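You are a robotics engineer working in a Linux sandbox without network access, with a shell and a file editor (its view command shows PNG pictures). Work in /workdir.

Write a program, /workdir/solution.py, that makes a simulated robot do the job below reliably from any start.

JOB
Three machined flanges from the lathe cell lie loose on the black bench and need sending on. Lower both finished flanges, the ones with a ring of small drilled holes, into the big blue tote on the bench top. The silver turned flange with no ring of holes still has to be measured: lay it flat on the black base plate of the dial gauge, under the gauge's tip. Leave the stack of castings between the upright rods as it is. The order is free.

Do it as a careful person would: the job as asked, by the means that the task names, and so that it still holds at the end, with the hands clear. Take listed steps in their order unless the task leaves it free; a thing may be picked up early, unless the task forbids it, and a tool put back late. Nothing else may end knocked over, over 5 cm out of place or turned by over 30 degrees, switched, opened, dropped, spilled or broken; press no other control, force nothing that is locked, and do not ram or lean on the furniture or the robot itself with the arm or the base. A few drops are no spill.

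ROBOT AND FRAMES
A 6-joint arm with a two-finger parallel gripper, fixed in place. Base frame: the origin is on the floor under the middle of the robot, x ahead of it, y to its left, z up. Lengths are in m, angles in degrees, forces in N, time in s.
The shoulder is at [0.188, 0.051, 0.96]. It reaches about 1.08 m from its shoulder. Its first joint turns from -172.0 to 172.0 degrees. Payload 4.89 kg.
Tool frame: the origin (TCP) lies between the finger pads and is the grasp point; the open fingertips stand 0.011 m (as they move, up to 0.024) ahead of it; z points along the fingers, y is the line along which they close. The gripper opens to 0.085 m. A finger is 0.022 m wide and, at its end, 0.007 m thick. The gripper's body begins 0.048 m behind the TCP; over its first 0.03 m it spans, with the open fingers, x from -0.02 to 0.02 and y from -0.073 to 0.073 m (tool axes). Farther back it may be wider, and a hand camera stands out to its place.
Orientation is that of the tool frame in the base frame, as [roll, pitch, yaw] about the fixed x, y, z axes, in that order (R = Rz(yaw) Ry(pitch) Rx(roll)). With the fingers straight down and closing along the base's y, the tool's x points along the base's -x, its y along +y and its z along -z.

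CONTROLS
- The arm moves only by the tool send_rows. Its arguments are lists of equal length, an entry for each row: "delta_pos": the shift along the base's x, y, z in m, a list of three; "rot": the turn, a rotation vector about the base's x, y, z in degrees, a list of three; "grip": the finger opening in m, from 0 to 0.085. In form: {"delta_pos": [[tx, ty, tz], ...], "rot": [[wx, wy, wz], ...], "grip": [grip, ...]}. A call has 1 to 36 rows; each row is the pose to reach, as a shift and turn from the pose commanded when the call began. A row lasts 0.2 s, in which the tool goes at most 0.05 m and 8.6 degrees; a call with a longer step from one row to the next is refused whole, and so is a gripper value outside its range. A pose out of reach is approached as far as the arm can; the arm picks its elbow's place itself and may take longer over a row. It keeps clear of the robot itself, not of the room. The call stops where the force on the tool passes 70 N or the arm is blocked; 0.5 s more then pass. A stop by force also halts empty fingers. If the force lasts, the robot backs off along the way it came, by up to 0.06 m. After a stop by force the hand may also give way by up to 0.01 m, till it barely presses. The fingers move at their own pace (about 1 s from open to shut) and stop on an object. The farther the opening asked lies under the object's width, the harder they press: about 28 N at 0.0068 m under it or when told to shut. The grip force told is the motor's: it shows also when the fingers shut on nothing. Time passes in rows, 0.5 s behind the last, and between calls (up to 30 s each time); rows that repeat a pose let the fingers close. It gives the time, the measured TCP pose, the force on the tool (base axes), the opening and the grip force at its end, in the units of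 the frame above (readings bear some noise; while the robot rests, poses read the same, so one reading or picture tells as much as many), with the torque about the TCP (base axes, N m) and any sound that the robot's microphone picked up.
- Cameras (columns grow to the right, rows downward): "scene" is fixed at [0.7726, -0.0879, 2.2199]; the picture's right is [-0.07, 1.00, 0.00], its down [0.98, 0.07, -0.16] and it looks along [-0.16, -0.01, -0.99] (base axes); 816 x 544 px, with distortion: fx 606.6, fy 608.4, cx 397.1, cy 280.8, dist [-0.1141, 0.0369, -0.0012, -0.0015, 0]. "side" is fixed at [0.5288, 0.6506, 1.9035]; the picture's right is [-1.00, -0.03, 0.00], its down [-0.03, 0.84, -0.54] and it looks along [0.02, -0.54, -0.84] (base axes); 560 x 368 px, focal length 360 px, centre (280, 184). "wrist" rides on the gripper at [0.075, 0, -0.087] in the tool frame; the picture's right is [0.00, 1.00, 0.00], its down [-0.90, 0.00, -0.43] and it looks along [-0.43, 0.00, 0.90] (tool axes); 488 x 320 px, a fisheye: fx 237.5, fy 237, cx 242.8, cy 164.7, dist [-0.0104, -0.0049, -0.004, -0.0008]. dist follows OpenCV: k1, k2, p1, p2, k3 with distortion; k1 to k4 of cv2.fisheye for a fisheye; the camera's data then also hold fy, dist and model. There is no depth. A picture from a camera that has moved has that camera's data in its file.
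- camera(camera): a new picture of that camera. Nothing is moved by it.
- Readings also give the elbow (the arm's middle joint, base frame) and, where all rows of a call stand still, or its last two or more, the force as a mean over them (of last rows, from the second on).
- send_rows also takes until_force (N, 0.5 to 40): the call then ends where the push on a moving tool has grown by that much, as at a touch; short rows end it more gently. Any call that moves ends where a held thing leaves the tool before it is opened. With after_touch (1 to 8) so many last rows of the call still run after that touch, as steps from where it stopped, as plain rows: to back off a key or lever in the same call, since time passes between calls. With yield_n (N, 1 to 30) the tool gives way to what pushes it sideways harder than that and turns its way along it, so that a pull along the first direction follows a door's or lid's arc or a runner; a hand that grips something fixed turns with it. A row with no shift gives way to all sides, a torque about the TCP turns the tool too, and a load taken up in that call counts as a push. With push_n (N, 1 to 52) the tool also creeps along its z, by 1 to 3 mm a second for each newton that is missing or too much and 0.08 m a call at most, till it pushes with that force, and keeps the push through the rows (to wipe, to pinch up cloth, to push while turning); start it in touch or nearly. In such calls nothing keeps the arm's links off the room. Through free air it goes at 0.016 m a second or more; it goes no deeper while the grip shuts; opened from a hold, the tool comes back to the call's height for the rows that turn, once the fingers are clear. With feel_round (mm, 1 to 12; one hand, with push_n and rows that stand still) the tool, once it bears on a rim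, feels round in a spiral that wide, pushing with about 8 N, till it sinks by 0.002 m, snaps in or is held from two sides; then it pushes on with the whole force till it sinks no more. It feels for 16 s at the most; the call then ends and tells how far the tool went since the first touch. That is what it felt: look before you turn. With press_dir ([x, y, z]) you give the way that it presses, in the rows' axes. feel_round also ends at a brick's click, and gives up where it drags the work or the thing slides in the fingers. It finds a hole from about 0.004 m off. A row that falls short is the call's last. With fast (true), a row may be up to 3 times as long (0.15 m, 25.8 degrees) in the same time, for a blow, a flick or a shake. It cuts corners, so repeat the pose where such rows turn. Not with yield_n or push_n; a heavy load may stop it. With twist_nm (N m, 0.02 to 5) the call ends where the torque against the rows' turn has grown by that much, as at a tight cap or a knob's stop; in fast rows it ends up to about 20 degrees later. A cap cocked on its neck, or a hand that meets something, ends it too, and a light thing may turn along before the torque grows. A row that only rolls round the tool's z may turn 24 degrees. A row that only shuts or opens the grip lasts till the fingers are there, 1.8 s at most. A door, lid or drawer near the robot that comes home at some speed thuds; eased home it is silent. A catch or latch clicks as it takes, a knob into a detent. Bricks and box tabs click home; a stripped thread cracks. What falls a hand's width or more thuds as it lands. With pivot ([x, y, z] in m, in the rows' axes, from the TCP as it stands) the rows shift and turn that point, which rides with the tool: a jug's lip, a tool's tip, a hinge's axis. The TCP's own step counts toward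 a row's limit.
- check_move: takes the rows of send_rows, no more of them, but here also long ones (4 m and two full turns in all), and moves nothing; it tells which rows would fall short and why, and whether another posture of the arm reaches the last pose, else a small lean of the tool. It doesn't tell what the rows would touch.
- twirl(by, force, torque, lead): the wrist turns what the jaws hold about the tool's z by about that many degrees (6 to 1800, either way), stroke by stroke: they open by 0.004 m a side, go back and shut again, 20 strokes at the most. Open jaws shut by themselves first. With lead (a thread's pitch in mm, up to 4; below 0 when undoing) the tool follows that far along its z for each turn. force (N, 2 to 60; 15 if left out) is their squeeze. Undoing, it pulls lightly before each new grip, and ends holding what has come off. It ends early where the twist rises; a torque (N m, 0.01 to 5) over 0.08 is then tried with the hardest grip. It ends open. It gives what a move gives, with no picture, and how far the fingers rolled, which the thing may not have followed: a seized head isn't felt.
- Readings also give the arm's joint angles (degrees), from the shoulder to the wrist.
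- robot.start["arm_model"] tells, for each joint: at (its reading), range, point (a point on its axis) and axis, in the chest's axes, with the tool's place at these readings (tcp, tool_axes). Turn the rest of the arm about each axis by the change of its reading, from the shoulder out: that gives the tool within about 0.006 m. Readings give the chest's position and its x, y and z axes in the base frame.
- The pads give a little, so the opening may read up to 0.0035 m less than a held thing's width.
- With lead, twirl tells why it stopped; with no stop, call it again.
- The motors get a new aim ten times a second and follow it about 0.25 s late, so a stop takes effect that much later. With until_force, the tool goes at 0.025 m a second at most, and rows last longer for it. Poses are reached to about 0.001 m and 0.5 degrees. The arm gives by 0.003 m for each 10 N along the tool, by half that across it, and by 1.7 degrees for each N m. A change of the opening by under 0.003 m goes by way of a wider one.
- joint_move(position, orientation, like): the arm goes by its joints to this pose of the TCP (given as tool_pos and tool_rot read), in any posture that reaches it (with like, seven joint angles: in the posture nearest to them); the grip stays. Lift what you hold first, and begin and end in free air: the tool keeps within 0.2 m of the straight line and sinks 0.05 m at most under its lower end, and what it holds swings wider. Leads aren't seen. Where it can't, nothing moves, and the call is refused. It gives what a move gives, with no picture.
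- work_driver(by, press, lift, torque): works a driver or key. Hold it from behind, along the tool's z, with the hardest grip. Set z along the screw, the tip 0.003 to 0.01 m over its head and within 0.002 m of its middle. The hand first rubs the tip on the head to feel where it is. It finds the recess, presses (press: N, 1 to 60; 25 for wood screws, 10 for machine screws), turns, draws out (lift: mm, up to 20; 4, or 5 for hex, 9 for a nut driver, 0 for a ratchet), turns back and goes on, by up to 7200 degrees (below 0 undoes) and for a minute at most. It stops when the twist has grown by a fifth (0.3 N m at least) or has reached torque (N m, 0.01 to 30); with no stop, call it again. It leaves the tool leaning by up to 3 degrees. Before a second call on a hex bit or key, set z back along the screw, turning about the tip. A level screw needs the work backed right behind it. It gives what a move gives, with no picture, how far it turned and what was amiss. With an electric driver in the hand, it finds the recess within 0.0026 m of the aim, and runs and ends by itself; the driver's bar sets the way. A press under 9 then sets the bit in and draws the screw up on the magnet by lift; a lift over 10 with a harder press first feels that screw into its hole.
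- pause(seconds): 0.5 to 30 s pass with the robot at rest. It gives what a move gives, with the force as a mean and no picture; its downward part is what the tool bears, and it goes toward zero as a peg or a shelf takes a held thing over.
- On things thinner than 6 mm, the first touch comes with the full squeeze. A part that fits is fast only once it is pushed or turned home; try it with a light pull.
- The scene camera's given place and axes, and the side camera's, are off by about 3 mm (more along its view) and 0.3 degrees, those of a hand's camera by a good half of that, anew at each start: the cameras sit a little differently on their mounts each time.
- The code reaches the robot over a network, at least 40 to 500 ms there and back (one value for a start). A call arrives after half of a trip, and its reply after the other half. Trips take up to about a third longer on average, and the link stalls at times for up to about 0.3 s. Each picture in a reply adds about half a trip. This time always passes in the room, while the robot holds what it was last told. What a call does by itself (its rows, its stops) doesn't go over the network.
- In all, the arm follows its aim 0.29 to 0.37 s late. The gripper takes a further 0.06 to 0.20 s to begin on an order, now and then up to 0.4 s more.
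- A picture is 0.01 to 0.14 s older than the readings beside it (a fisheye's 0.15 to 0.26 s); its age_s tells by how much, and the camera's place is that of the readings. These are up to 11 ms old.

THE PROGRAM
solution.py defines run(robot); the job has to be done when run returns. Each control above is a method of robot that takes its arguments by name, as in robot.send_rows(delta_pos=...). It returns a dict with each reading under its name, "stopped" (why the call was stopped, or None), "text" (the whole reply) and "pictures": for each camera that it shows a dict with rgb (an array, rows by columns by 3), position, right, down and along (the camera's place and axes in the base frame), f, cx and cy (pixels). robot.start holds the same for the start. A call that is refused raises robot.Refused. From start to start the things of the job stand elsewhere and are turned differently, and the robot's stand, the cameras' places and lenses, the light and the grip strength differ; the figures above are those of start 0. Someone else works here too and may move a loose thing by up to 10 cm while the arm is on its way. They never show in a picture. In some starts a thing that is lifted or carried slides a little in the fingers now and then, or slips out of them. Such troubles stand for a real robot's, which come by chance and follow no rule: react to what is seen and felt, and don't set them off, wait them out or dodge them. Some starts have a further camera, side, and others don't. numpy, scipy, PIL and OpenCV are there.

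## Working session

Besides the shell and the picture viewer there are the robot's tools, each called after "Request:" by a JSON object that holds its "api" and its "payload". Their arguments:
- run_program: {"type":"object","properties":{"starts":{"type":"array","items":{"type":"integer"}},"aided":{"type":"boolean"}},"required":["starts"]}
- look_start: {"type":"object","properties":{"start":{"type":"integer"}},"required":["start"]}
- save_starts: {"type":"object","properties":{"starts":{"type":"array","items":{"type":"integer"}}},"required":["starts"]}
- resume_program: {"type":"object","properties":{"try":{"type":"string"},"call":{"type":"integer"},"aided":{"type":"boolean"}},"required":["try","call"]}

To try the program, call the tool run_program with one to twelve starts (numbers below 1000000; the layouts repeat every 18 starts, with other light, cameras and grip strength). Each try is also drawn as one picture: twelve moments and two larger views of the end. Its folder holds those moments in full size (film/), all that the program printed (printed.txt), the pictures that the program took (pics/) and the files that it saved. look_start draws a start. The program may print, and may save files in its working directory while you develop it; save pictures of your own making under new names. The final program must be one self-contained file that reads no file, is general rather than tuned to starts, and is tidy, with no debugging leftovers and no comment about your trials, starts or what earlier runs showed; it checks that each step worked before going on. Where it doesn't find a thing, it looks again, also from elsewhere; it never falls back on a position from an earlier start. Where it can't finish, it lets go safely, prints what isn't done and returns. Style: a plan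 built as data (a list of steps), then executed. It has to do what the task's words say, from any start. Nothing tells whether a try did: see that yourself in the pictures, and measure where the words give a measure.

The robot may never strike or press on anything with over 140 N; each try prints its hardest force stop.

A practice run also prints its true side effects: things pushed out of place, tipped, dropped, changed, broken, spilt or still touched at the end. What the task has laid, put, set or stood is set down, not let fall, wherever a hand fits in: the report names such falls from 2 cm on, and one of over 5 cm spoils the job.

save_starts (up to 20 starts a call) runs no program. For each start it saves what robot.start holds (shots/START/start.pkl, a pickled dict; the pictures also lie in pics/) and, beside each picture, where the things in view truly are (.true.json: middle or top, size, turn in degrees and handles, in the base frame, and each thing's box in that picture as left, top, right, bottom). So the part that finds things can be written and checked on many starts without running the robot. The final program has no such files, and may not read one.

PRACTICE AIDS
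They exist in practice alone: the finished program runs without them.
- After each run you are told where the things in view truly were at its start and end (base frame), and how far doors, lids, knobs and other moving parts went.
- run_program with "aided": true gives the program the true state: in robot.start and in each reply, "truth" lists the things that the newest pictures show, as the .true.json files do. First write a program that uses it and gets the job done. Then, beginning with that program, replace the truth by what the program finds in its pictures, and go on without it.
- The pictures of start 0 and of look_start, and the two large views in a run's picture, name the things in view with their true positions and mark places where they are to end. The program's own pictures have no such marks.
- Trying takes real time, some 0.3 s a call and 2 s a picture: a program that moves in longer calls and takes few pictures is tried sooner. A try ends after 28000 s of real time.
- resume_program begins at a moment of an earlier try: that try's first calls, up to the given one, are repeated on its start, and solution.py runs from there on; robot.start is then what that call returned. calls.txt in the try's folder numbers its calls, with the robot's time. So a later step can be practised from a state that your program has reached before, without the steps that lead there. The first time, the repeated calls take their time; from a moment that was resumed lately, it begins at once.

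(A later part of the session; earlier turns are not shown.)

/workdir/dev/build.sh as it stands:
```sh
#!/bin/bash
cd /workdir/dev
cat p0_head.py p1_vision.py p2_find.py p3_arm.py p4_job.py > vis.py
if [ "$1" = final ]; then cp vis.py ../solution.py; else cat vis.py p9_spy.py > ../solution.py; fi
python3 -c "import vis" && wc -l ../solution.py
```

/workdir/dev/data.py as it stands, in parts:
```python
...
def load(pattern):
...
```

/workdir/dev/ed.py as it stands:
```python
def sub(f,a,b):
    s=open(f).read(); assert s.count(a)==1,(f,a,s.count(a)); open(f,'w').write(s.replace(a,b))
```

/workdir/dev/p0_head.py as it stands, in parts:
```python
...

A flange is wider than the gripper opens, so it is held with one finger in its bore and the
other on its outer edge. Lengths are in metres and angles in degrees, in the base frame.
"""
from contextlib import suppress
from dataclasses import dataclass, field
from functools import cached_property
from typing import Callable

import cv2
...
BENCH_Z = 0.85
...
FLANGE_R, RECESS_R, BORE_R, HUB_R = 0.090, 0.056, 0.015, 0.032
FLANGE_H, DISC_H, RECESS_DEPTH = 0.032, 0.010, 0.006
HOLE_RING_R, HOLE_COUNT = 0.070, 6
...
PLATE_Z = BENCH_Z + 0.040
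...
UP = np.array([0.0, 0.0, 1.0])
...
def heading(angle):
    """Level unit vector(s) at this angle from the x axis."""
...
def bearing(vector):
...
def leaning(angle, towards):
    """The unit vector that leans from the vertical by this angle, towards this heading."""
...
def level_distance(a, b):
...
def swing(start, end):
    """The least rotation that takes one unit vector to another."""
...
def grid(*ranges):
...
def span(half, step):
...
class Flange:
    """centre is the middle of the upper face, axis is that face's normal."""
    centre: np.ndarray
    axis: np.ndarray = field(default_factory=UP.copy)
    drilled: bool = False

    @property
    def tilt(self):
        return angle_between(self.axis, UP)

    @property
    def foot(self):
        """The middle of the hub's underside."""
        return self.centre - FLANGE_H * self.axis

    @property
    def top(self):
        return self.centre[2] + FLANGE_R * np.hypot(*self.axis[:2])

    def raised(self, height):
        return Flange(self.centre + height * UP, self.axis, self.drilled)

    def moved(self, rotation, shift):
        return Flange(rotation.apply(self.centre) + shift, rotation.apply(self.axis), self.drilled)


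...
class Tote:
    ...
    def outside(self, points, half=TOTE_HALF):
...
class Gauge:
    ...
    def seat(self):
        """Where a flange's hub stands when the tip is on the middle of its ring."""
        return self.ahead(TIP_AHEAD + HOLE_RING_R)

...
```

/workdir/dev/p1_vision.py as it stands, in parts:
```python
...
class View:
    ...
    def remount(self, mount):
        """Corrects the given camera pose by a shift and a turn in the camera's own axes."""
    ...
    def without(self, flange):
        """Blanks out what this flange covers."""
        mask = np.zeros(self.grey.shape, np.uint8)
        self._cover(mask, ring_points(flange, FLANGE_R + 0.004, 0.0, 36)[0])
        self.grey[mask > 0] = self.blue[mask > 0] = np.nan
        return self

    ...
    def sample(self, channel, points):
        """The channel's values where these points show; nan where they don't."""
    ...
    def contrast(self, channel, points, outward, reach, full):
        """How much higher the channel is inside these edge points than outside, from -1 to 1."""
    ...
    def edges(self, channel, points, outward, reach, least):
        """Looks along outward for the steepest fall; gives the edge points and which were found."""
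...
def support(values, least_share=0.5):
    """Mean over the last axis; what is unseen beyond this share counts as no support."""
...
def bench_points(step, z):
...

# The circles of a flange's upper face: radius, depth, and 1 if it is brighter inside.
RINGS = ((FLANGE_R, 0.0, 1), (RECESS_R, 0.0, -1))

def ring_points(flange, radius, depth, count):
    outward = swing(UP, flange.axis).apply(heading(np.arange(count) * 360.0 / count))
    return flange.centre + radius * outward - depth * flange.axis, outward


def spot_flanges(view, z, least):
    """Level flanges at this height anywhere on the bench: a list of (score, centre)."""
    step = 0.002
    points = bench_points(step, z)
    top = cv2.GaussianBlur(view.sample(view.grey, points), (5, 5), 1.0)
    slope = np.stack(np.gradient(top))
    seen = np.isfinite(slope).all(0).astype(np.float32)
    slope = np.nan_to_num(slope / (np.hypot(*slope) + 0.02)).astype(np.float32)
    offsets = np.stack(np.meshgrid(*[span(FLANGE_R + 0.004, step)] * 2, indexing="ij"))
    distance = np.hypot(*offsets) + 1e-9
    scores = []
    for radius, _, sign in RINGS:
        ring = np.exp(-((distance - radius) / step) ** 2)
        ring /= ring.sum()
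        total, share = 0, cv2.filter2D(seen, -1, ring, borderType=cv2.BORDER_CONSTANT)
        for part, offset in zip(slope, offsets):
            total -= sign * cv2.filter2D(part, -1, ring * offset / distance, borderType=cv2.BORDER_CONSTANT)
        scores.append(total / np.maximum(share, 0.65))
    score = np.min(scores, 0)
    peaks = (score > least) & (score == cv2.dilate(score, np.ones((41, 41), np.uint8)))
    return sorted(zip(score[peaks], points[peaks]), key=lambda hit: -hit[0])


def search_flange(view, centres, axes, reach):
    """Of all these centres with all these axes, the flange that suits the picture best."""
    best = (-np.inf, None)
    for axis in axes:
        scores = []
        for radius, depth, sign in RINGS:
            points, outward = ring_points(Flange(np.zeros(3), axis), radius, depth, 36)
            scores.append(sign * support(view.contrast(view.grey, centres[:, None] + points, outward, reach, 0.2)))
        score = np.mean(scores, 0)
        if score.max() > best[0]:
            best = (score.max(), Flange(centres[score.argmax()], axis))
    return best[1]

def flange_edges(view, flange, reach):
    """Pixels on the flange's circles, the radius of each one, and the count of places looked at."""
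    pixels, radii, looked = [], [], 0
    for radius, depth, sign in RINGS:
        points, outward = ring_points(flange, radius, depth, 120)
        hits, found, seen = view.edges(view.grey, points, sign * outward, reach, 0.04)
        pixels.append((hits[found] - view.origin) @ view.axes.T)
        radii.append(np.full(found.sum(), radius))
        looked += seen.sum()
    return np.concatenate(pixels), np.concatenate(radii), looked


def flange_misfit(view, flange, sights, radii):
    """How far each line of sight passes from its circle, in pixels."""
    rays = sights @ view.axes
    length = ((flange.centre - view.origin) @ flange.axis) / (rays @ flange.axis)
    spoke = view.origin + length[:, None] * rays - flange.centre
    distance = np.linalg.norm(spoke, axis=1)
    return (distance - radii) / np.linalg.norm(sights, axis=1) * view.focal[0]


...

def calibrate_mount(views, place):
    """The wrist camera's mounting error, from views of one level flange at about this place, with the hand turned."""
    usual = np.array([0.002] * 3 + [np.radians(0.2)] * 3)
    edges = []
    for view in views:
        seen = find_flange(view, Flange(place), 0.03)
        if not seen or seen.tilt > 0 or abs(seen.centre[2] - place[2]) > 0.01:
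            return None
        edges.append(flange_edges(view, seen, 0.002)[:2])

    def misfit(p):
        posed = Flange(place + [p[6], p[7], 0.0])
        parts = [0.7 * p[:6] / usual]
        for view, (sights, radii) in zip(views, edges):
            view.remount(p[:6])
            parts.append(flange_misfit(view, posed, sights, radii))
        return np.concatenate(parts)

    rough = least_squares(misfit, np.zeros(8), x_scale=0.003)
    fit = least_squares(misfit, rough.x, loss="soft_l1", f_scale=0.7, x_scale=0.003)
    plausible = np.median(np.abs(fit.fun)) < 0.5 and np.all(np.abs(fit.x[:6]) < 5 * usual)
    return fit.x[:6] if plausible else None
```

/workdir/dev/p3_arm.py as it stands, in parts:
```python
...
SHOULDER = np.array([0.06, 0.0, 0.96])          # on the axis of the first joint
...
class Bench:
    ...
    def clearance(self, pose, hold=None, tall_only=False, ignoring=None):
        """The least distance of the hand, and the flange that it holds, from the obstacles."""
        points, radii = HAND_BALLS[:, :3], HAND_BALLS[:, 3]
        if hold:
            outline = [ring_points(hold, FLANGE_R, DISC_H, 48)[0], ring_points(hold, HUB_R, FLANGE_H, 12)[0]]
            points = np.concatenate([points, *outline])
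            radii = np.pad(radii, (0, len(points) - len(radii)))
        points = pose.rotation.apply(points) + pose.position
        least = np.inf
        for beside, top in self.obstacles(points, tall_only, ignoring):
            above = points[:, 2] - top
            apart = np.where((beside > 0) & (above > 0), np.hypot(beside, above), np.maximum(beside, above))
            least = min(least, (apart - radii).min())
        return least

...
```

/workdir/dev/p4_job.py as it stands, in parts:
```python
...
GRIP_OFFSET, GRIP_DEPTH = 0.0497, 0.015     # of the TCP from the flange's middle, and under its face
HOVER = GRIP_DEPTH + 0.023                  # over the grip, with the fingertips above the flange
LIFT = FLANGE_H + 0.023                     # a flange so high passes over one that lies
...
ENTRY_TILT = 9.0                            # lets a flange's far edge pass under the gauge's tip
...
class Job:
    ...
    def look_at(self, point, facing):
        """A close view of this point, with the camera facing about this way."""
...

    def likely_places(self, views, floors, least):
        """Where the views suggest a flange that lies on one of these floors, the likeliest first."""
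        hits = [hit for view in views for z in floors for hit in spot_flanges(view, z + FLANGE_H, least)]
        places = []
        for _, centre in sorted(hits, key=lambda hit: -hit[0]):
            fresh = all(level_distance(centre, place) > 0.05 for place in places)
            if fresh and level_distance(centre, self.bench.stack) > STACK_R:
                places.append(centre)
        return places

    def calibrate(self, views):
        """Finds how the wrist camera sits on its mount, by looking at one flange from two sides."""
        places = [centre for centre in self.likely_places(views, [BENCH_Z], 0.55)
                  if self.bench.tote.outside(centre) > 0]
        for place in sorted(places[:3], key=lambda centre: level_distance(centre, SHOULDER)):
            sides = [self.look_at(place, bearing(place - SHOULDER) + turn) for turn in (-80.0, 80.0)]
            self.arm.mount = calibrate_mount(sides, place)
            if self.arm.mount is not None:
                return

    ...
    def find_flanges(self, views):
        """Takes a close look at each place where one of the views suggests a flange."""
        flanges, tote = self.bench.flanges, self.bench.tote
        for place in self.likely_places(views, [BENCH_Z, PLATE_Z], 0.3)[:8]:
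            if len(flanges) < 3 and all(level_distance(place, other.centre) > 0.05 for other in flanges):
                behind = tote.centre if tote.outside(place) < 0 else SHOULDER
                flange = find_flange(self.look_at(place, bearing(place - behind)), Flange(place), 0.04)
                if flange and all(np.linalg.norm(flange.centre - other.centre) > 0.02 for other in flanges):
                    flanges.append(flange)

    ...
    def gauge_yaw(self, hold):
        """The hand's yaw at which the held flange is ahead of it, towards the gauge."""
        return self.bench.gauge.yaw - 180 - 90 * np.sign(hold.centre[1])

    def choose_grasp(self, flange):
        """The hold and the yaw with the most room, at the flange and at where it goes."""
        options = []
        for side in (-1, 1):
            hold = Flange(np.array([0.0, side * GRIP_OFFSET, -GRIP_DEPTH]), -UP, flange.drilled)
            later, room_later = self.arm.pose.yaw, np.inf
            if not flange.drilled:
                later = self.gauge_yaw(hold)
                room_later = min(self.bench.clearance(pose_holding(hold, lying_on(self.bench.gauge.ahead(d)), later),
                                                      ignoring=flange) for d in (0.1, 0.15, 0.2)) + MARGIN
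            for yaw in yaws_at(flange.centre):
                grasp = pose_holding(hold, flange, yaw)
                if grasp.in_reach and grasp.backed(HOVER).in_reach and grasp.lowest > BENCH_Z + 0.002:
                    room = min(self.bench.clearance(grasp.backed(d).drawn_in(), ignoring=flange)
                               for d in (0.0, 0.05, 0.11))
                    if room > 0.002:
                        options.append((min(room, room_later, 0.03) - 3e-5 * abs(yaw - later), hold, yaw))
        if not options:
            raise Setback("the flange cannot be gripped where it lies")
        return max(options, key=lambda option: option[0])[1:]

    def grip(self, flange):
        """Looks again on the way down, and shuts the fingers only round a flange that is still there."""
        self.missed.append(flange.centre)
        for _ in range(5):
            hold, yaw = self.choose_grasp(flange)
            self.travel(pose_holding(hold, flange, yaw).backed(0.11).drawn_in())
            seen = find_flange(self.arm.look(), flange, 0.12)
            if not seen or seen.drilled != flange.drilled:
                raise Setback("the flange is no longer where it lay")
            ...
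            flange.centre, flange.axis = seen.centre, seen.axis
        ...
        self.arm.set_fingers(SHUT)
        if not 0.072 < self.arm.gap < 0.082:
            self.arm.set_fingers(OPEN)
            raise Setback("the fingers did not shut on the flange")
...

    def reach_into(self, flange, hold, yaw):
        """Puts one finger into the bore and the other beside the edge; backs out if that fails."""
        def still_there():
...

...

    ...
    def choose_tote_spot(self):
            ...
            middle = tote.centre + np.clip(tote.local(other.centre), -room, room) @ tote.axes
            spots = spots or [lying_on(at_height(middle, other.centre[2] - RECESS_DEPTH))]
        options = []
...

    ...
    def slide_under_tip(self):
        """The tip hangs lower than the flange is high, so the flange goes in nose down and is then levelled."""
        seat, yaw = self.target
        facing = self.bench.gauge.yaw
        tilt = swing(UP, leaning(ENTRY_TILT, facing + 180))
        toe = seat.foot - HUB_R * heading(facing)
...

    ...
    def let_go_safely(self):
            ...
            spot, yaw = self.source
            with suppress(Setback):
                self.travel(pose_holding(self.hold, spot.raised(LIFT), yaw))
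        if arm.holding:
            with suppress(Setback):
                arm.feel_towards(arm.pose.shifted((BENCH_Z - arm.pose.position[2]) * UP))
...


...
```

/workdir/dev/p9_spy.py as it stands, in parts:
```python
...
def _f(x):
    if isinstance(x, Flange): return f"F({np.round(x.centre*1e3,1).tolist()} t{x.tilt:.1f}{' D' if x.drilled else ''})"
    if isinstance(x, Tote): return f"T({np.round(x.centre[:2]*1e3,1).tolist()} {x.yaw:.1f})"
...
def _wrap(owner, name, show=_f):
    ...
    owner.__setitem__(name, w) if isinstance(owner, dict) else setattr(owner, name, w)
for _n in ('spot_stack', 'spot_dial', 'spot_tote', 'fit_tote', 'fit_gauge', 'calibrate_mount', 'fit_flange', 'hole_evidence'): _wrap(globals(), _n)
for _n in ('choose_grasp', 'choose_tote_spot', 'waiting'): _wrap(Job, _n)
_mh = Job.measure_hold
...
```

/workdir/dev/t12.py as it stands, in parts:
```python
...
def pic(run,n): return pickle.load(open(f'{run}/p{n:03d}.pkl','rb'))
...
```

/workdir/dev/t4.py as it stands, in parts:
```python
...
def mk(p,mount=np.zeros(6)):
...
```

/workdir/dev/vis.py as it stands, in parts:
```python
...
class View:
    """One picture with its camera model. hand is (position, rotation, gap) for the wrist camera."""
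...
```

View /tmp/a.png

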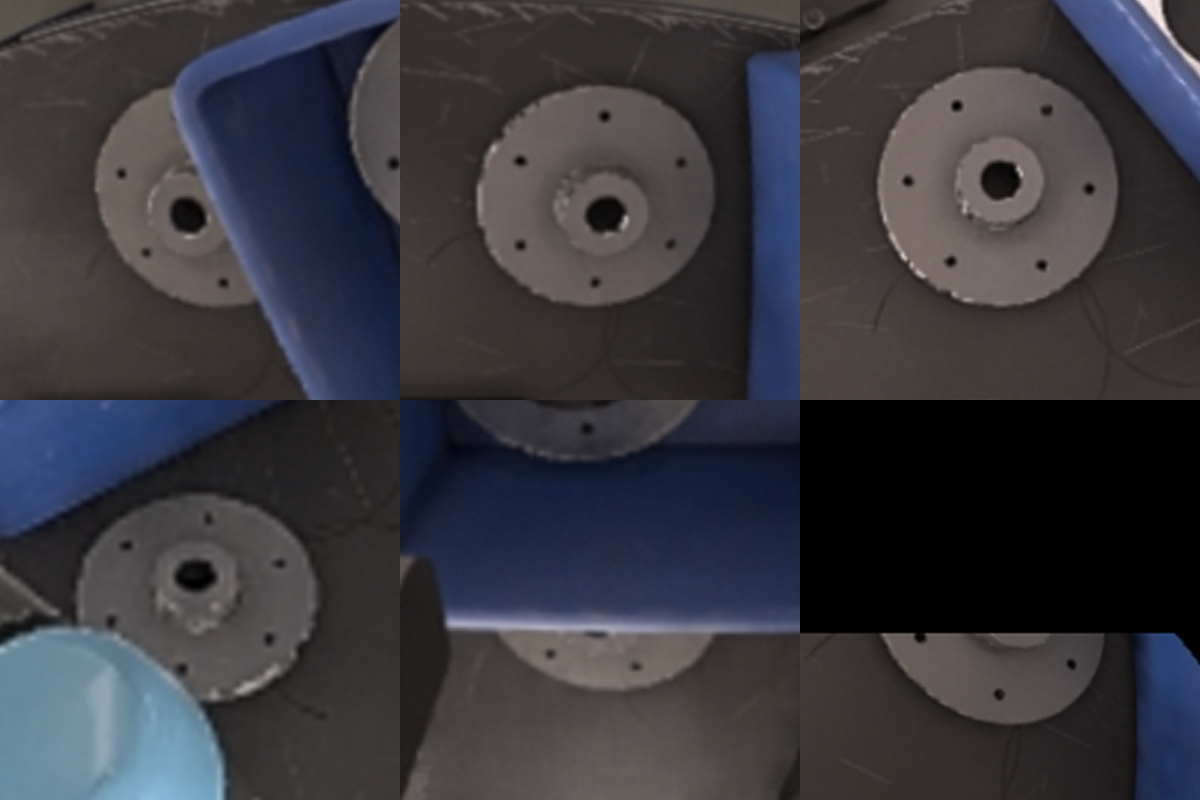

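```bash
cd /workdir/dev; mkdir -p bak1 && cp p?_*.py bak1/; cat > e5.py <<'EOF'
from ed import sub
f='p0_head.py'
sub(f,'from dataclasses import dataclass, field','from dataclasses import dataclass, field, replace')
sub(f,'''A flange is wider than the gripper opens, so it is held with one finger in its bore and the
other on its outer edge. Lengths are in metres and angles in degrees, in the base frame.''',
'''A flange is wider than the gripper opens, so it is held with one finger in its bore and the
other on its outer edge; one that has fallen with its hub up is held by the hub.
Lengths are in metres and angles in degrees, in the base frame.''')
sub(f,'''    """centre is the middle of the upper face, axis is that face's normal."""
    centre: np.ndarray
    axis: np.ndarray = field(default_factory=UP.copy)
    drilled: bool = False
''','''    """centre is the middle of the uppermost face, axis is that face's normal."""
    centre: np.ndarray
    axis: np.ndarray = field(default_factory=UP.copy)
    drilled: bool = False
    hub_up: bool = False

    @property
    def disc_depth(self):
        """How far the disc's upper face lies under the uppermost one."""
        return FLANGE_H - DISC_H if self.hub_up else 0.0

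    @property
    def rings(self):
        """The circles that show from above: radius, depth, and 1 if it is brighter inside, else -1."""
        return (FLANGE_R, self.disc_depth, 1), (BORE_R if self.hub_up else RECESS_R, 0.0, -1)
''')
sub(f,'''        """The middle of the hub's underside."""''','''        """The middle of the lowest face."""''')
sub(f,'''        return Flange(self.centre + height * UP, self.axis, self.drilled)
''','''        return replace(self, centre=self.centre + height * UP)
''')
sub(f,'''        return Flange(rotation.apply(self.centre) + shift, rotation.apply(self.axis), self.drilled)
''','''        return replace(self, centre=rotation.apply(self.centre) + shift, axis=rotation.apply(self.axis))
''')
sub(f,'''        """Where a flange's hub stands when''','''        """Where a flange's foot is when''')

f='p1_vision.py'
sub(f,'ring_points(flange, FLANGE_R + 0.004, 0.0, 36)[0])','ring_points(flange, FLANGE_R + 0.004, flange.disc_depth, 36)[0])')
s=open(f).read()
a=s.index('# The circles of a flange'); b=s.index('def calibrate_mount')
s=s[:a]+'''def ring_points(flange, radius, depth, count):
    outward = swing(UP, flange.axis).apply(heading(np.arange(count) * 360.0 / count))
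    return flange.centre + radius * outward - depth * flange.axis, outward


def ring_map(view, z, radius, sign, step):
    """For each point of the bench, how well a level circle about it at this height follows an edge."""
    top = cv2.GaussianBlur(view.sample(view.grey, bench_points(step, z)), (5, 5), 1.0)
    slope = np.stack(np.gradient(top))
    seen = np.isfinite(slope).all(0).astype(np.float32)
    slope = np.nan_to_num(slope / (np.hypot(*slope) + 0.02)).astype(np.float32)
    offsets = np.stack(np.meshgrid(*[span(radius + 0.004, step)] * 2, indexing="ij"))
    distance = np.hypot(*offsets) + 1e-9
    ring = np.exp(-((distance - radius) / step) ** 2)
    ring /= ring.sum()
    total = sum(cv2.filter2D(part, -1, ring * offset / distance, borderType=cv2.BORDER_CONSTANT)
                for part, offset in zip(slope, offsets))
    return -sign * total / np.maximum(cv2.filter2D(seen, -1, ring, borderType=cv2.BORDER_CONSTANT), 0.65)


def spot_flanges(view, z, hub_up, least):
    """Level flanges with their top at this height, anywhere on the bench: a list of (score, centre)."""
    step = 0.002
    rings = Flange(np.zeros(3), hub_up=hub_up).rings
    score = np.min([ring_map(view, z - depth, radius, sign, step) for radius, depth, sign in rings], 0)
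    peaks = (score > least) & (score == cv2.dilate(score, np.ones((41, 41), np.uint8)))
    return list(zip(score[peaks], bench_points(step, z)[peaks]))


def search_flange(view, kind, centres, axes, reach):
    """Of all these centres with all these axes, the flange of this kind that suits the picture best."""
    best = (-np.inf, None)
    for axis in axes:
        scores = []
        for radius, depth, sign in kind.rings:
            points, outward = ring_points(Flange(np.zeros(3), axis), radius, depth, 36)
            scores.append(sign * support(view.contrast(view.grey, centres[:, None] + points, outward, reach, 0.2)))
        score = np.mean(scores, 0)
        if score.max() > best[0]:
            best = (score.max(), replace(kind, centre=centres[score.argmax()], axis=axis))
    return best[1]


def flange_edges(view, flange, reach):
    """For each of the flange's circles, the lines of sight to its edge and the count of places looked at."""
    sights, looked = [], []
    for radius, depth, sign in flange.rings:
        points, outward = ring_points(flange, radius, depth, 120)
        hits, found, seen = view.edges(view.grey, points, sign * outward, reach, 0.04)
        sights.append((hits[found] - view.origin) @ view.axes.T)
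        looked.append(seen.sum())
    return sights, np.array(looked)


def flange_misfit(view, flange, sights):
    """For each circle, how far the lines of sight pass from it, in pixels."""
    misfits = []
    for (radius, depth, _), lines in zip(flange.rings, sights):
        middle = flange.centre - depth * flange.axis - view.origin
        rays = lines @ view.axes
        spoke = rays * (middle @ flange.axis / (rays @ flange.axis))[:, None] - middle
        misfits.append((np.linalg.norm(spoke, axis=1) - radius) / np.linalg.norm(lines, axis=1) * view.focal[0])
    return misfits


def fit_flange(view, guess, may_tilt=False):
    """Fits a flange to the edges near the guess. Gives it with the share of edges that agree."""
    def posed(p):
        axis = guess.axis + (np.array([p[3], p[4], 0.0]) if may_tilt else 0.0)
        return replace(guess, centre=guess.centre + p[:3], axis=axis / np.linalg.norm(axis))

    p = np.zeros(5 if may_tilt else 3)
    for reach in (0.006, 0.003, 0.002):
        sights, looked = flange_edges(view, posed(p), reach)
        if sum(map(len, sights)) < 40:
            return guess, 0.0
        p = least_squares(lambda q: np.concatenate(flange_misfit(view, posed(q), sights)), p,
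                          loss="cauchy", f_scale=0.5, x_scale=0.01).x
    agree = np.array([(np.abs(misfit) < 1.0).sum() for misfit in flange_misfit(view, posed(p), sights)])
    return posed(p), min(agree.sum() / max(looked.sum(), 120), 1.5 * np.min(agree / np.maximum(looked, 30)))


def hole_evidence(view, flange):
    """How clearly evenly spaced spots on the ring differ from the metal round them."""
    points, outward = ring_points(flange, HOLE_RING_R, flange.disc_depth, 120)
    along = np.cross(flange.axis, outward)
    around = [points + 0.009 * way for way in (outward, -outward, along, -along)]
    differences = []
    for channel in (view.grey, view.blue):
        step = np.array([view.sample(channel, p) for p in around]) - view.sample(channel, points)
        differences.append(np.maximum(step.min(0), (-step).min(0)))
    spots = np.clip(np.max(differences, 0) / 0.2, 0, 1)
    return support(spots.reshape(HOLE_COUNT, -1).T).max()


def find_flange(view, near, reach):
    """The flange that shows within this reach of another's place, either way up, level or leaning; else None."""
    tilted = [leaning(tilt, towards) for tilt in (8, 16, 24) for towards in np.arange(0, 360, 240 / tilt ** 0.8)]
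    searches = (([near.axis], reach, 0.004, [0.0]),
                ([UP] + tilted, min(reach, 0.04), 0.008, [-0.012, 0.0, 0.012, 0.024]))
    for hub_up in (False, True):
        for axes, within, step, heights in searches:
            offsets = grid(span(within, step), span(within, step), heights)
            centres = near.centre + offsets[np.hypot(*offsets.T[:2]) < within + step]
            guess = search_flange(view, replace(near, hub_up=hub_up), centres, axes, 0.75 * step)
            flange, quality = fit_flange(view, guess, may_tilt=True)
            level, level_quality = fit_flange(view, replace(guess, axis=UP))
            if level_quality > quality - 0.08:
                flange, quality = level, level_quality
            if quality > 0.5:
                return replace(flange, drilled=bool(hole_evidence(view, flange) > 0.5))
    return None


def find_held_flange(view, expected):
    """The flange in the fingers, which may have slid and turned there; else None."""
    flange, quality = fit_flange(view, expected, may_tilt=True)
    if quality < 0.7:
        _, rotation, _ = view.hand
        centres = expected.centre + rotation.apply(grid(span(0.016, 0.004), span(0.004, 0.004), span(0.016, 0.004)))
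        turns = Rotation.from_rotvec(rotation.apply(grid(span(16, 4), span(16, 4), [0.0])), degrees=True)
        guess = search_flange(view, expected, centres, turns.apply(expected.axis), 0.003)
        flange, quality = max((flange, quality), fit_flange(view, guess, may_tilt=True), key=lambda fit: fit[1])
    return flange if quality > 0.4 else None


'''+s[b:]
open(f,'w').write(s)
sub(f,'''        if not seen or seen.tilt > 0 or abs(seen.centre[2] - place[2]) > 0.01:
            return None
        edges.append(flange_edges(view, seen, 0.002)[:2])
''','''        if not seen or seen.hub_up or seen.tilt > 0 or abs(seen.centre[2] - place[2]) > 0.01:
            return None
        edges.append(flange_edges(view, seen, 0.002)[0])
''')
sub(f,'''        for view, (sights, radii) in zip(views, edges):
            view.remount(p[:6])
            parts.append(flange_misfit(view, posed, sights, radii))
''','''        for view, sights in zip(views, edges):
            view.remount(p[:6])
            parts += flange_misfit(view, posed, sights)
''')
f='p3_arm.py'
sub(f,'''            outline = [ring_points(hold, FLANGE_R, DISC_H, 48)[0], ring_points(hold, HUB_R, FLANGE_H, 12)[0]]
            points = np.concatenate([points, *outline])
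''','''            points = np.concatenate([points, ring_points(hold, FLANGE_R, hold.disc_depth + DISC_H, 48)[0],
                                     ring_points(hold, HUB_R, FLANGE_H, 12)[0]])
''')
f='p4_job.py'
sub(f,'''HOVER = GRIP''','''HUB_GRIP_DEPTH = 0.002
HOVER = GRIP''')
sub(f,'''    def likely_places(self, views, floors, least):
        """Where the views suggest a flange that lies on one of these floors, the likeliest first."""
        hits = [hit for view in views for z in floors for hit in spot_flanges(view, z + FLANGE_H, least)]
''','''    def likely_places(self, views, lies, least):
        """Where the views suggest a flange, the likeliest first. lies are pairs of its floor and hub_up."""
        hits = [hit for view in views for floor, hub_up in lies
                for hit in spot_flanges(view, floor + FLANGE_H, hub_up, least)]
''')
sub(f,"self.likely_places(views, [BENCH_Z], 0.55)","self.likely_places(views, [(BENCH_Z, False)], 0.55)")
sub(f,'''            sides = [self.look_at(place, bearing(place - SHOULDER) + turn) for turn in (-80.0, 80.0)]
            self.arm.mount = calibrate_mount(sides, place)
''','''            with suppress(Setback):
                sides = [self.look_at(place, bearing(place - SHOULDER) + turn) for turn in (-80.0, 80.0)]
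                self.arm.mount = calibrate_mount(sides, place)
''')
sub(f,'''        for place in self.likely_places(views, [BENCH_Z, PLATE_Z], 0.3)[:8]:
            if len(flanges) < 3 and all(level_distance(place, other.centre) > 0.05 for other in flanges):
                behind = tote.centre if tote.outside(place) < 0 else SHOULDER
                flange = find_flange(self.look_at(place, bearing(place - behind)), Flange(place), 0.04)
''','''        for place in self.likely_places(views, list(product((BENCH_Z, PLATE_Z), (False, True))), 0.3)[:8]:
            if len(flanges) == 3 or any(level_distance(place, other.centre) < 0.05 for other in flanges):
                continue
            behind = tote.centre if tote.outside(place) < 0 else SHOULDER
            with suppress(Setback):
                flange = find_flange(self.look_at(place, bearing(place - behind)), Flange(place), 0.04)
''')
sub('p0_head.py','from functools import cached_property\n','from functools import cached_property\nfrom itertools import product\n')
sub(f,'''        """The hand's yaw at which the held flange is ahead of it, towards the gauge."""
        return self.bench.gauge.yaw - 180 - 90 * np.sign(hold.centre[1])
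''','''        """The hand's yaw at which the hand and its camera are farthest from the gauge."""
        return self.bench.gauge.yaw - 180 - (0 if hold.hub_up else 90 * np.sign(hold.centre[1]))
''')
sub(f,'''        for side in (-1, 1):
            hold = Flange(np.array([0.0, side * GRIP_OFFSET, -GRIP_DEPTH]), -UP, flange.drilled)
''','''        grips = [(0.0, HUB_GRIP_DEPTH)] if flange.hub_up else [(-GRIP_OFFSET, GRIP_DEPTH), (GRIP_OFFSET, GRIP_DEPTH)]
        for offset, depth in grips:
            hold = replace(flange, centre=np.array([0.0, offset, -depth]), axis=-UP)
''')
sub(f,"if not seen or seen.drilled != flange.drilled:","if not seen or (seen.drilled, seen.hub_up) != (flange.drilled, flange.hub_up):")
sub(f,"        if not 0.072 < self.arm.gap < 0.082:\n","        width = 2 * HUB_R if flange.hub_up else FLANGE_R - BORE_R\n        if not width - 0.005 < self.arm.gap < width + 0.007:\n")
sub(f,'''"""Puts one finger into the bore and the other beside the edge; backs out if that fails."""''','''"""Lowers the open fingers to the grasp; backs out if they touch or the flange has moved."""''')
sub(f,"other.centre[2] - RECESS_DEPTH))]","other.centre[2] - RECESS_DEPTH / 2))]")
sub(f,'''        """The tip hangs lower than the flange is high, so the flange goes in nose down and is then levelled."""''',
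'''        """The tip hangs lower than a disc on its hub, so that goes in nose down and is then levelled."""''')
sub(f,"leaning(ENTRY_TILT, facing + 180))","leaning(0.0 if self.hold.hub_up else ENTRY_TILT, facing + 180))")
sub('p9_spy.py',"""{' D' if x.drilled else ''})""","""{' D' if x.drilled else ''}{' U' if x.hub_up else ''})""")
sub('p9_spy.py',"'hole_evidence'): _wrap(globals(), _n)","'hole_evidence'): _wrap(globals(), _n)\n_wrap(Job, 'likely_places', lambda r: np.round(r, 2).tolist())")
EOF
python3 e5.py && ./build.sh && python3 - <<'EOF'
from t12 import *
run='/workdir/runs/009_start134'
t0=time.time()
for n in (42,43,44,45,46,47,48):
    v=mk(pic(run,n))
    print(n,[(hu,z,[(round(float(s),2),c[:2].round(2).tolist()) for s,c in spot_flanges(v,z,hu,0.3)]) for hu in (0,1) for z in (0.882,0.922)])
print(time.time()-t0)
v=mk(pic(run,43)); t0=time.time(); print(find_flange(v,Flange(np.array([0.6,0,0.882])),0.04),time.time()-t0)
EOF
```

```text
1262 ../solution.py
42 [(0, 0.882, [(0.75, [0.55, 0.22])]), (0, 0.922, [(0.31, [0.53, 0.22]), (0.35, [1.09, -0.8])]), (1, 0.882, [(0.42, [0.55, 0.22]), (0.56, [0.6, 0.0])]), (1, 0.922, [(0.5, [0.54, 0.22]), (0.43, [0.58, 0.03])])]
43 [(0, 0.882, [(0.78, [0.52, -0.58]), (0.33, [0.55, 0.22]), (0.36, [1.04, -0.6])]), (0, 0.922, [(0.51, [0.5, -0.54]), (0.3, [1.09, -0.63])]), (1, 0.882, [(0.34, [0.53, -0.62]), (0.88, [0.6, 0.0]), (0.5, [0.97, -0.52]), (0.34, [1.08, -0.61]), (0.36, [1.13, -0.66])]), (1, 0.922, [(0.34, [0.51, -0.57]), (0.47, [0.92, -0.48]), (0.31, [1.07, -0.61])])]
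44 [(0, 0.882, [(0.81, [0.52, -0.58]), (0.3, [1.09, -0.46]), (0.33, [1.15, -0.47])]), (0, 0.922, []), (1, 0.882, [(0.32, [0.52, -0.58]), (0.84, [0.6, -0.0]), (0.31, [1.0, -0.46]), (0.47, [1.12, -0.47])]), (1, 0.922, [(0.35, [0.52, -0.57]), (0.47, [0.58, -0.04]), (0.34, [0.99, -0.47]), (0.32, [1.07, -0.46]), (0.38, [1.13, -0.45])])]
45 [(0, 0.882, [(0.87, [0.51, -0.58]), (0.76, [0.53, 0.23])]), (0, 0.922, [(0.85, [0.52, -0.57]), (0.68, [0.54, 0.21])]), (1, 0.882, [(0.43, [0.51, -0.58]), (0.64, [0.53, 0.23]), (0.89, [0.59, 0.01]), (0.3, [0.91, -0.47])]), (1, 0.922, [(0.47, [0.51, -0.57]), (0.65, [0.54, 0.21]), (0.77, [0.59, 0.0]), (0.32, [0.9, -0.46])])]
46 [(0, 0.882, [(0.3, [0.5, -0.22]), (0.87, [0.52, -0.58]), (0.31, [0.55, 0.23])]), (0, 0.922, [(0.81, [0.51, -0.58])]), (1, 0.882, [(0.72, [0.52, -0.58]), (0.58, [0.6, 0.01])]), (1, 0.922, [(0.77, [0.51, -0.58]), (0.6, [0.59, -0.02])])]
47 [(0, 0.882, [(0.86, [0.55, 0.22])]), (0, 0.922, []), (1, 0.882, [(0.54, [0.54, 0.22])]), (1, 0.922, [(0.42, [0.55, 0.23])])]
48 [(0, 0.882, [(0.32, [0.95, -0.58]), (0.31, [1.1, -0.78])]), (0, 0.922, [(0.31, [0.97, -0.58]), (0.36, [1.05, -0.7])]), (1, 0.882, [(0.38, [0.99, -0.61]), (0.38, [1.13, -0.81])]), (1, 0.922, [(0.31, [0.74, -0.58]), (0.3, [0.77, -0.64])])]
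10.388752222061157Traceback (most recent call last):
  File "<stdin>", line 8, in <module>
  File "/workdir/dev/vis.py", line 397, in find_flange
    flange, quality = fit_flange(view, guess, may_tilt=True)
                      ~~~~~~~~~~^^^^^^^^^^^^^^^^^^^^^^^^^^^^
TypeError: <lambda>() got an unexpected keyword argument 'may_tilt'
```

```bash
cd /workdir/dev; cat > t15.py <<'EOF'
# regression of flange fits against what was logged
import re,glob,pickle,time,sys,numpy as np
from vis import *
def mk(p,mount): return View(p,(np.array(p['tool_pos']),Rotation.from_euler('xyz',p['tool_rot'],degrees=True),p['gap']) if p['cam']=='wrist' else None,mount)
def pic(run,n): return pickle.load(open(f'{run}/p{n:03d}.pkl','rb'))
def items(run,limit=80):
    mount=None;cur=None
    for l in open(run+'/log.txt'):
        if 'calibrate_mount ->' in l and 'None' not in l: mount=np.array(eval(l.split('-> ')[1].split('] [')[0]+']'))
        m=re.match(r'#\d+ pic (\d+) (\w+) (\S+)',l)
        if m:
            if cur and cur['fits']: yield cur
            if int(m[1])>limit: return
            cur=dict(n=int(m[1]),where=m[3],fits=[],mount=mount,holes=None)
        m=re.match(r'\s+fit_flange -> \(F\((\[.*?\]) t([\d.]+).*\), ([\d.]+)\)',l)
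        if m and cur: cur['fits'].append((np.array(eval(m[1]))/1e3,float(m[2]),float(m[3])))
        m=re.match(r'\s+hold (\[.*?\]) (\[.*?\])',l)
        if m and cur: cur['hold']=(np.array(eval(m[1]))/1e3,np.radians(eval(m[2])))
    if cur and cur['fits']: yield cur
if __name__=='__main__':
  st={}
  for run in sorted(glob.glob(sys.argv[1])):
    for it in items(run):
        if it['mount'] is None: continue
        v=mk(pic(run,it['n']),it['mount']); c,t,q=it['fits'][-1]
        if 'hold' in it:
            h,a=it['hold']; e=Flange(h,np.array([*a,-np.sqrt(1-a@a)])).moved(v.hand[1],v.hand[0])
            f,q2=fit_flange(v,e,True); k='hold'
        elif 'reach_into' in it['where']: f,q2=fit_flange(v,Flange(c)); k='reach'
        else:
            f,q2=fit_flange(v,Flange(c)); k=it['where'].split('>')[1 if 'survey' in it['where'] else 0]
            if q<0.5: continue
            g=find_flange(v,Flange(c+[0.01,0.01,0]),0.04)
            if not g or g.hub_up or np.linalg.norm(g.centre-c)>0.003: print(run[-8:],it['n'],k,q,g)
        st.setdefault(k,[]).append((q,q2))
        if q2<q-0.1: print(run[-8:],it['n'],k,q,round(q2,2))
  for k,v in st.items(): v=np.array(v); print(k,len(v),np.percentile(v[:,0],[0,5,50]).round(2),np.percentile(v[:,1],[0,5,50]).round(2))
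EOF
timeout 550 python3 t15.py '/workdir/runs/009_*'
```

```text
start110 33 hold 0.713 0.59
start111 21 hold 0.761 0.65
start111 22 hold 0.768 0.65
start111 31 hold 0.795 0.65
start111 33 hold 0.692 0.33
start111 38 hold 0.806 0.69
start118 38 reach 0.942 0.82
start118 39 reach 0.853 0.52
start131 46 hold 0.739 0.62
find_flanges 91 [0.83 0.87 1.  ] [0.84 0.87 1.  ]
grip 49 [0.62 0.87 0.96] [0.61 0.87 0.97]
reach 85 [0.   0.7  0.88] [0.   0.56 0.88]
hold 203 [0.64 0.73 0.85] [0.33 0.69 0.85]
release 34 [0.79 0.86 0.95] [0.79 0.86 0.95]
```

```bash
cd /workdir/dev; cat > e6.py <<'EOF'
from ed import sub
f='p1_vision.py'
s=open(f).read()
a=s.index('    for hub_up in (False, True):\n        for axes'); b=s.index('def find_held_flange')
s=s[:a]+'''    fits = []
    for hub_up, (axes, within, step, heights) in product((False, True), searches):
        offsets = grid(span(within, step), span(within, step), heights)
        centres = near.centre + offsets[np.hypot(*offsets.T[:2]) < within + step]
        guess = search_flange(view, replace(near, hub_up=hub_up), centres, axes, 0.75 * step)
        free, level = fit_flange(view, guess, may_tilt=True), fit_flange(view, replace(guess, axis=UP))
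        fits.append(level if level[1] > free[1] - 0.08 else free)
        if fits[-1][1] > 0.7:
            break
    flange, quality = max(fits, key=lambda fit: fit[1])
    return replace(flange, drilled=bool(hole_evidence(view, flange) > 0.5)) if quality > 0.55 else None


'''+s[b:]
open(f,'w').write(s)
sub(f,'''        p = least_squares(lambda q: np.concatenate(flange_misfit(view, posed(q), sights)), p,
                          loss="cauchy", f_scale=0.5, x_scale=0.01).x
    agree = np.array([(np.abs(misfit) < 1.0).sum() for misfit in flange_misfit(view, posed(p), sights)])
    return posed(p), min(agree.sum() / max(looked.sum(), 120), 1.5 * np.min(agree / np.maximum(looked, 30)))
''','''        fit = least_squares(lambda q: flange_misfit(view, posed(q), sights), p,
                            loss="cauchy", f_scale=0.5, x_scale=0.01)
        p = fit.x
    return posed(p), (np.abs(fit.fun) < 1.0).sum() / max(looked, 120)
''')
sub(f,'''    """For each of the flange's circles, the lines of sight to its edge and the count of places looked at."""
    sights, looked = [], []''','''    """The lines of sight to the edge of each of the flange's circles, and the count of places looked at."""
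    sights, looked = [], 0''')
sub(f,'''        looked.append(seen.sum())
    return sights, np.array(looked)''','''        looked += seen.sum()
    return sights, looked''')
sub(f,'''    """For each circle, how far the lines of sight pass from it, in pixels."""''','''    """How far each line of sight passes from its circle, in pixels."""''')
sub(f,'    return misfits\n','    return np.concatenate(misfits)\n')
sub(f,'            parts += flange_misfit(view, posed, sights)','            parts.append(flange_misfit(view, posed, sights))')
EOF
python3 e6.py && ./build.sh && timeout 550 python3 t15.py '/workdir/runs/009_*'; python3 - <<'EOF'
import vis
from t15 import *
run='/workdir/runs/009_start134'
mount=list(items(run))[-1]['mount']
ff=vis.fit_flange
def w(*a,**k):
    r=ff(*a,**k); print('   ',r[0].hub_up,r[0].centre.round(4),round(r[0].tilt,1),round(r[1],2)); return r
vis.fit_flange=w
for n in (42,43,44):
    v=mk(pic(run,n),mount); t0=time.time(); print(find_flange(v,Flange(np.array([0.6,0,0.882])),0.04),time.time()-t0)
EOF
```

```text
1261 ../solution.py
start118 38 reach 0.942 0.82
start118 39 reach 0.853 0.72
start133 39 grip 0.615 Flange(centre=array([ 0.61736384, -0.43548326,  0.86255   ]), axis=array([0., 0., 1.]), drilled=False, hub_up=True)
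find_flanges 91 [0.83 0.87 1.  ] [0.84 0.87 1.  ]
grip 49 [0.62 0.87 0.96] [0.61 0.87 0.97]
reach 85 [0.   0.7  0.88] [0.   0.71 0.88]
hold 203 [0.64 0.73 0.85] [0.64 0.74 0.85]
release 34 [0.79 0.86 0.95] [0.79 0.86 0.95]
    False [0.5935 0.0115 0.8689] 3.9 0.3
    False [0.5973 0.0012 0.86  ] 0.0 0.31
    False [ 0.584 -0.008  0.894] 24.0 0.0
    False [ 0.584 -0.008  0.894] 0.0 0.0
    True [ 0.5995 -0.0013  0.88  ] 0.9 0.5
    True [ 0.6007 -0.0037  0.876 ] 0.0 0.47
    True [ 0.5979 -0.003   0.8742] 2.6 0.46
    True [ 0.6    -0.0039  0.8759] 0.0 0.45
None 0.6953566074371338
    False [5.971e-01 7.000e-04 8.602e-01] 1.0 0.49
    False [5.967e-01 6.000e-04 8.616e-01] 0.0 0.49
    False [5.971e-01 7.000e-04 8.602e-01] 1.0 0.49
    False [5.967e-01 6.000e-04 8.616e-01] 0.0 0.49
    True [ 0.5972 -0.      0.8796] 2.4 0.73
    True [5.968e-01 4.000e-04 8.835e-01] 0.0 0.65
Flange(centre=array([ 5.97201640e-01, -1.47754830e-05,  8.79573279e-01]), axis=array([-0.0230173 , -0.03501377,  0.99912173]), drilled=True, hub_up=True) 0.42816734313964844
    False [ 0.5974 -0.0039  0.8598] 2.3 0.46
    False [ 0.5959 -0.0068  0.8648] 0.0 0.38
    False [ 0.5974 -0.004   0.8602] 2.2 0.46
    False [ 0.5963 -0.0052  0.8636] 0.0 0.38
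    True [ 0.5974 -0.0049  0.882 ] 2.3 0.69
    True [ 0.5956 -0.0092  0.8873] 0.0 0.53
    True [ 0.5974 -0.0047  0.8819] 2.3 0.68
    True [ 0.5955 -0.0091  0.8873] 0.0 0.53
Flange(centre=array([ 0.59735664, -0.00489705,  0.88200229]), axis=array([-0.00416252, -0.03949398,  0.99921114]), drilled=False, hub_up=True) 0.7062599658966064
```

```bash
cd /workdir/runs/009_start134; sed -n 76,84p calls.txt | cut -c1-150
```

```text
76 156.6 s send_rows
77 156.7 s camera
78 159.7 s send_rows
79 162.6 s send_rows
80 165.4 s send_rows
81 167.7 s send_rows
82 170.1 s send_rows
83 173.3 s send_rows
84 173.4 s camera
```

```bash
cd /workdir/dev; grep -n -B6 -A14 "pic 39 " ../runs/009_start133/log.txt | cut -c1-170; python3 - <<'EOF'
import vis
from t15 import *
run='/workdir/runs/009_start133'
it=[i for i in items(run) if i['n']==39][0]
ff=vis.fit_flange
def w(*a,**k):
    r=ff(*a,**k); print('   ',r[0].hub_up,r[0].centre.round(4),round(r[0].tilt,1),round(r[1],2)); return r
vis.fit_flange=w
p=pic(run,39); v=mk(p,it['mount']); find_flange(v,Flange(it['fits'][-1][0]+[0.01,0.01,0]),0.04)
cv2.imwrite('/tmp/a.png',cv2.resize(np.asarray(p['rgb'])[...,::-1],None,fx=2,fy=2))
EOF
```

```text
155-    hole_evidence -> 1.000 [0.0s]
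156-#90 205.0 grip>reach_into n7 [0.5678, -0.3338, 0.9057] [179.9, -0.1, 139.3] e[-0.5, 0.4, 0.3] F[-0.2, 0.1, -0.1] gap 0.085 0.1 
157-#91 pic 38 wrist grip>reach_into 
158-    fit_flange -> (F([535.8, -371.8, 882.4] t0.0 D), 0.000) [0.0s]
159-    choose_grasp -> (F([0.0, -49.7, -15.0] t180.0 D), -40.729) [0.2s]
160-#92 207.6 grip>travel n7 [0.5678, -0.3343, 0.9764] [179.9, -0.1, 139.3] e[0.0, -0.5, -1.0] F[0.1, 0.4, -0.5] gap 0.085 0.1 
161:#93 pic 39 wrist grip 
162-    fit_flange -> (F([610.7, -425.5, 883.1] t0.7), 0.647) [0.0s]
163-    fit_flange -> (F([611.6, -426.2, 881.6] t0.0), 0.615) [0.0s]
164-    hole_evidence -> 1.000 [0.0s]
165-    choose_grasp -> (F([0.0, -49.7, -15.0] t180.0 D), -38.694) [0.2s]
166-#94 210.5 grip>travel n8 [0.642, -0.3877, 0.9764] [-179.8, -0.1, 141.3] e[-0.6, -0.3, -0.2] F[0.0, -0.3, -0.3] gap 0.085 0.0 
167-#95 pic 40 wrist grip 
168-    fit_flange -> (F([611.4, -425.5, 882.7] t0.2), 0.857) [0.0s]
169-    fit_flange -> (F([611.2, -425.5, 882.6] t0.0), 0.862) [0.0s]
170-    hole_evidence -> 1.000 [0.0s]
171-#96 212.9 grip>reach_into n7 [0.6428, -0.3874, 0.9055] [179.8, 0.0, 141.3] e[0.5, -0.7, -0.1] F[0.0, 0.1, 0.3] gap 0.085 0.1 
172-#97 pic 41 wrist grip>reach_into 
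173-    fit_flange -> (F([611.5, -425.5, 882.3] t0.0 D), 0.800) [0.0s]
174-#98 215.2 grip>reach_into n6 [0.6421, -0.3858, 0.9019] [179.8, 0.0, 141.3] e[-0.5, 0.9, 0.6] F[0.8, 0.7, -0.1] gap 0.085 0.0 
175-#99 218.3 grip>reach_into n12g [0.6433, -0.3865, 0.8673] [-179.7, 0.2, 141.3] e[0.7, 0.2, -0.0] F[-0.3, -0.3, 0.3] gap 0.085 0.1 
    False [ 0.6106 -0.4254  0.8831] 0.7 0.65
    False [ 0.6115 -0.4262  0.8816] 0.0 0.61
    False [ 0.6106 -0.4255  0.8831] 0.7 0.65
    False [ 0.6115 -0.4262  0.8816] 0.0 0.61
    True [ 0.6139 -0.4307  0.869 ] 3.8 0.63
    True [ 0.6174 -0.4355  0.8625] 0.0 0.63
    True [ 0.6187 -0.4356  0.8644] 18.8 0.41
    True [ 0.6176 -0.4357  0.8622] 0.0 0.62
```

View /tmp/a.png

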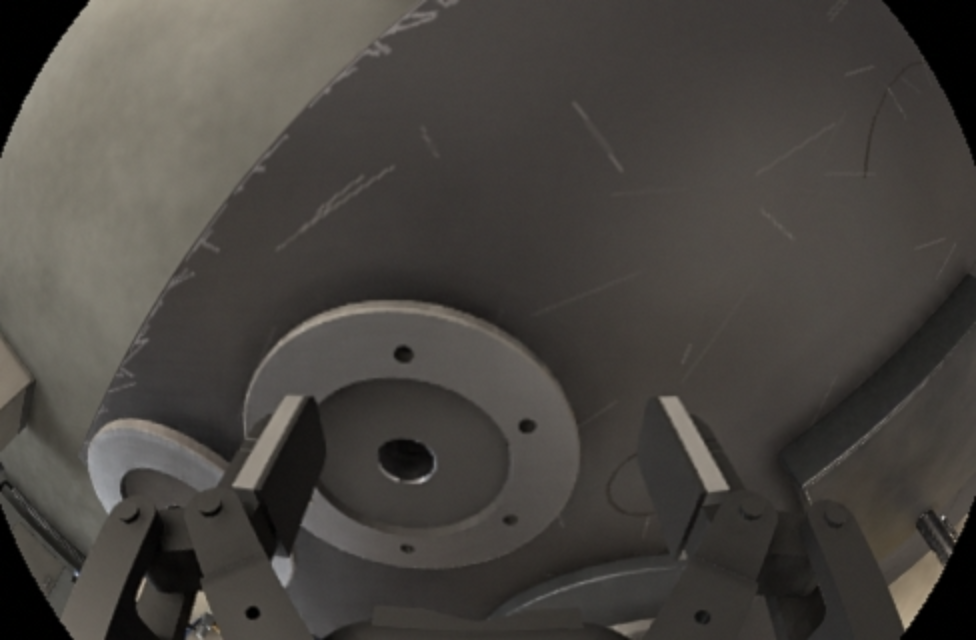

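```bash
cd /workdir/dev; cat > e7.py <<'EOF'
from ed import sub
f='p1_vision.py'
s=open(f).read()
a=s.index('def search_flange'); b=s.index('def flange_edges')
s=s[:a]+'''def ring_evidence(view, flange, shifts, reach):
    """How clearly each of the flange's circles shows, for each of these shifts of it."""
    scores = []
    for radius, depth, sign in flange.rings:
        points, outward = ring_points(flange, radius, depth, 36)
        scores.append(sign * support(view.contrast(view.grey, shifts[:, None] + points, outward, reach, 0.2)))
    return np.array(scores)


def search_flange(view, near, shifts, axes, reach):
    """The flange that suits the picture best, of those with one of these shifts and one of these axes."""
    scores = np.array([ring_evidence(view, replace(near, axis=axis), shifts, reach).mean(0) for axis in axes])
    axis, shift = np.unravel_index(scores.argmax(), scores.shape)
    return replace(near, centre=near.centre + shifts[shift], axis=axes[axis])


'''+s[b:]
a=s.index('    fits = []\n'); b=s.index('def find_held_flange')
s=s[:a]+'''    for hub_up, (axes, within, step, heights) in product((False, True), searches):
        shifts = grid(span(within, step), span(within, step), heights)
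        shifts = shifts[np.hypot(*shifts.T[:2]) < within + step]
        guess = search_flange(view, replace(near, hub_up=hub_up), shifts, axes, 0.75 * step)
        free, level = fit_flange(view, guess, may_tilt=True), fit_flange(view, replace(guess, axis=UP))
        flange, quality = level if level[1] > free[1] - 0.08 else free
        if quality > 0.5 and ring_evidence(view, flange, np.zeros((1, 3)), 0.003).min() > 0.3:
            return replace(flange, drilled=bool(hole_evidence(view, flange) > 0.5))
    return None


'''+s[b:]
open(f,'w').write(s)
sub(f,'''        centres = expected.centre + rotation.apply(grid(''','''        shifts = rotation.apply(grid(''')
sub(f,'search_flange(view, expected, centres,','search_flange(view, expected, shifts,')
sub('t15.py',"            if not g or g.hub_up","            if g: st.setdefault('ev',[]).append(ring_evidence(v,g,np.zeros((1,3)),0.003)[:,0])\n            if not g or g.hub_up")
EOF
python3 e7.py && ./build.sh && timeout 550 python3 t15.py '/workdir/runs/00[89]_*'
```

```text
1261 ../solution.py
start101 65 find_flanges 0.921 None
start101 65 find_flanges 0.921 0.0
start102 45 measure_gauge 0.967 None
start102 45 measure_gauge 0.967 0.0
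start102 56 measure_gauge 0.992 None
start102 56 measure_gauge 0.992 0.0
start102 57 find_flanges 0.979 None
start102 57 find_flanges 0.979 0.0
start102 68 measure_gauge 0.996 None
start102 68 measure_gauge 0.996 0.0
start102 69 find_flanges 0.967 None
start102 69 find_flanges 0.967 0.0
start103 62 measure_gauge 0.992 None
start103 62 measure_gauge 0.992 0.31
start105 78 find_flanges 0.996 None
start105 78 find_flanges 0.996 0.0
start106 55 measure_gauge 0.787 None
start106 55 measure_gauge 0.787 0.39
start107 38 find_flanges 0.871 None
start107 38 find_flanges 0.871 0.0
start107 39 grip 0.881 0.45
start107 40 reach 0.868 0.39
start107 41 reach 0.771 0.45
start107 70 find_flanges 0.85 None
start107 70 find_flanges 0.85 0.0
start109 46 measure_gauge 0.817 None
start109 46 measure_gauge 0.817 0.19
start112 53 measure_gauge 0.792 None
start112 53 measure_gauge 0.792 0.47
start112 62 measure_gauge 0.804 None
start112 62 measure_gauge 0.804 0.49
start112 71 measure_gauge 0.8 None
start112 71 measure_gauge 0.8 0.48
start113 52 measure_gauge 0.988 None
start113 52 measure_gauge 0.988 0.0
start113 53 find_flanges 0.996 None
start113 53 find_flanges 0.996 0.0
start115 35 find_flanges 0.992 None
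start115 35 find_flanges 0.992 0.0
start115 66 measure_gauge 0.992 None
start115 66 measure_gauge 0.992 0.0
start115 67 find_flanges 0.996 None
start115 67 find_flanges 0.996 0.0
start118 38 reach 0.942 0.82
start118 39 reach 0.853 0.72
ev 304 [0.58 0.89 1.  ] [0.59 0.93 1.  ]
find_flanges 156 [0.83 0.86 0.98] [0.   0.   0.98]
grip 100 [0.62 0.79 0.94] [0.45 0.76 0.94]
reach 170 [0.   0.71 0.88] [0.   0.42 0.88]
hold 356 [0.64 0.73 0.84] [0.64 0.73 0.84]
release 57 [0.77 0.83 0.93] [0.77 0.83 0.93]
measure_gauge 11 [0.79 0.79 0.97] [0.   0.   0.19]
```

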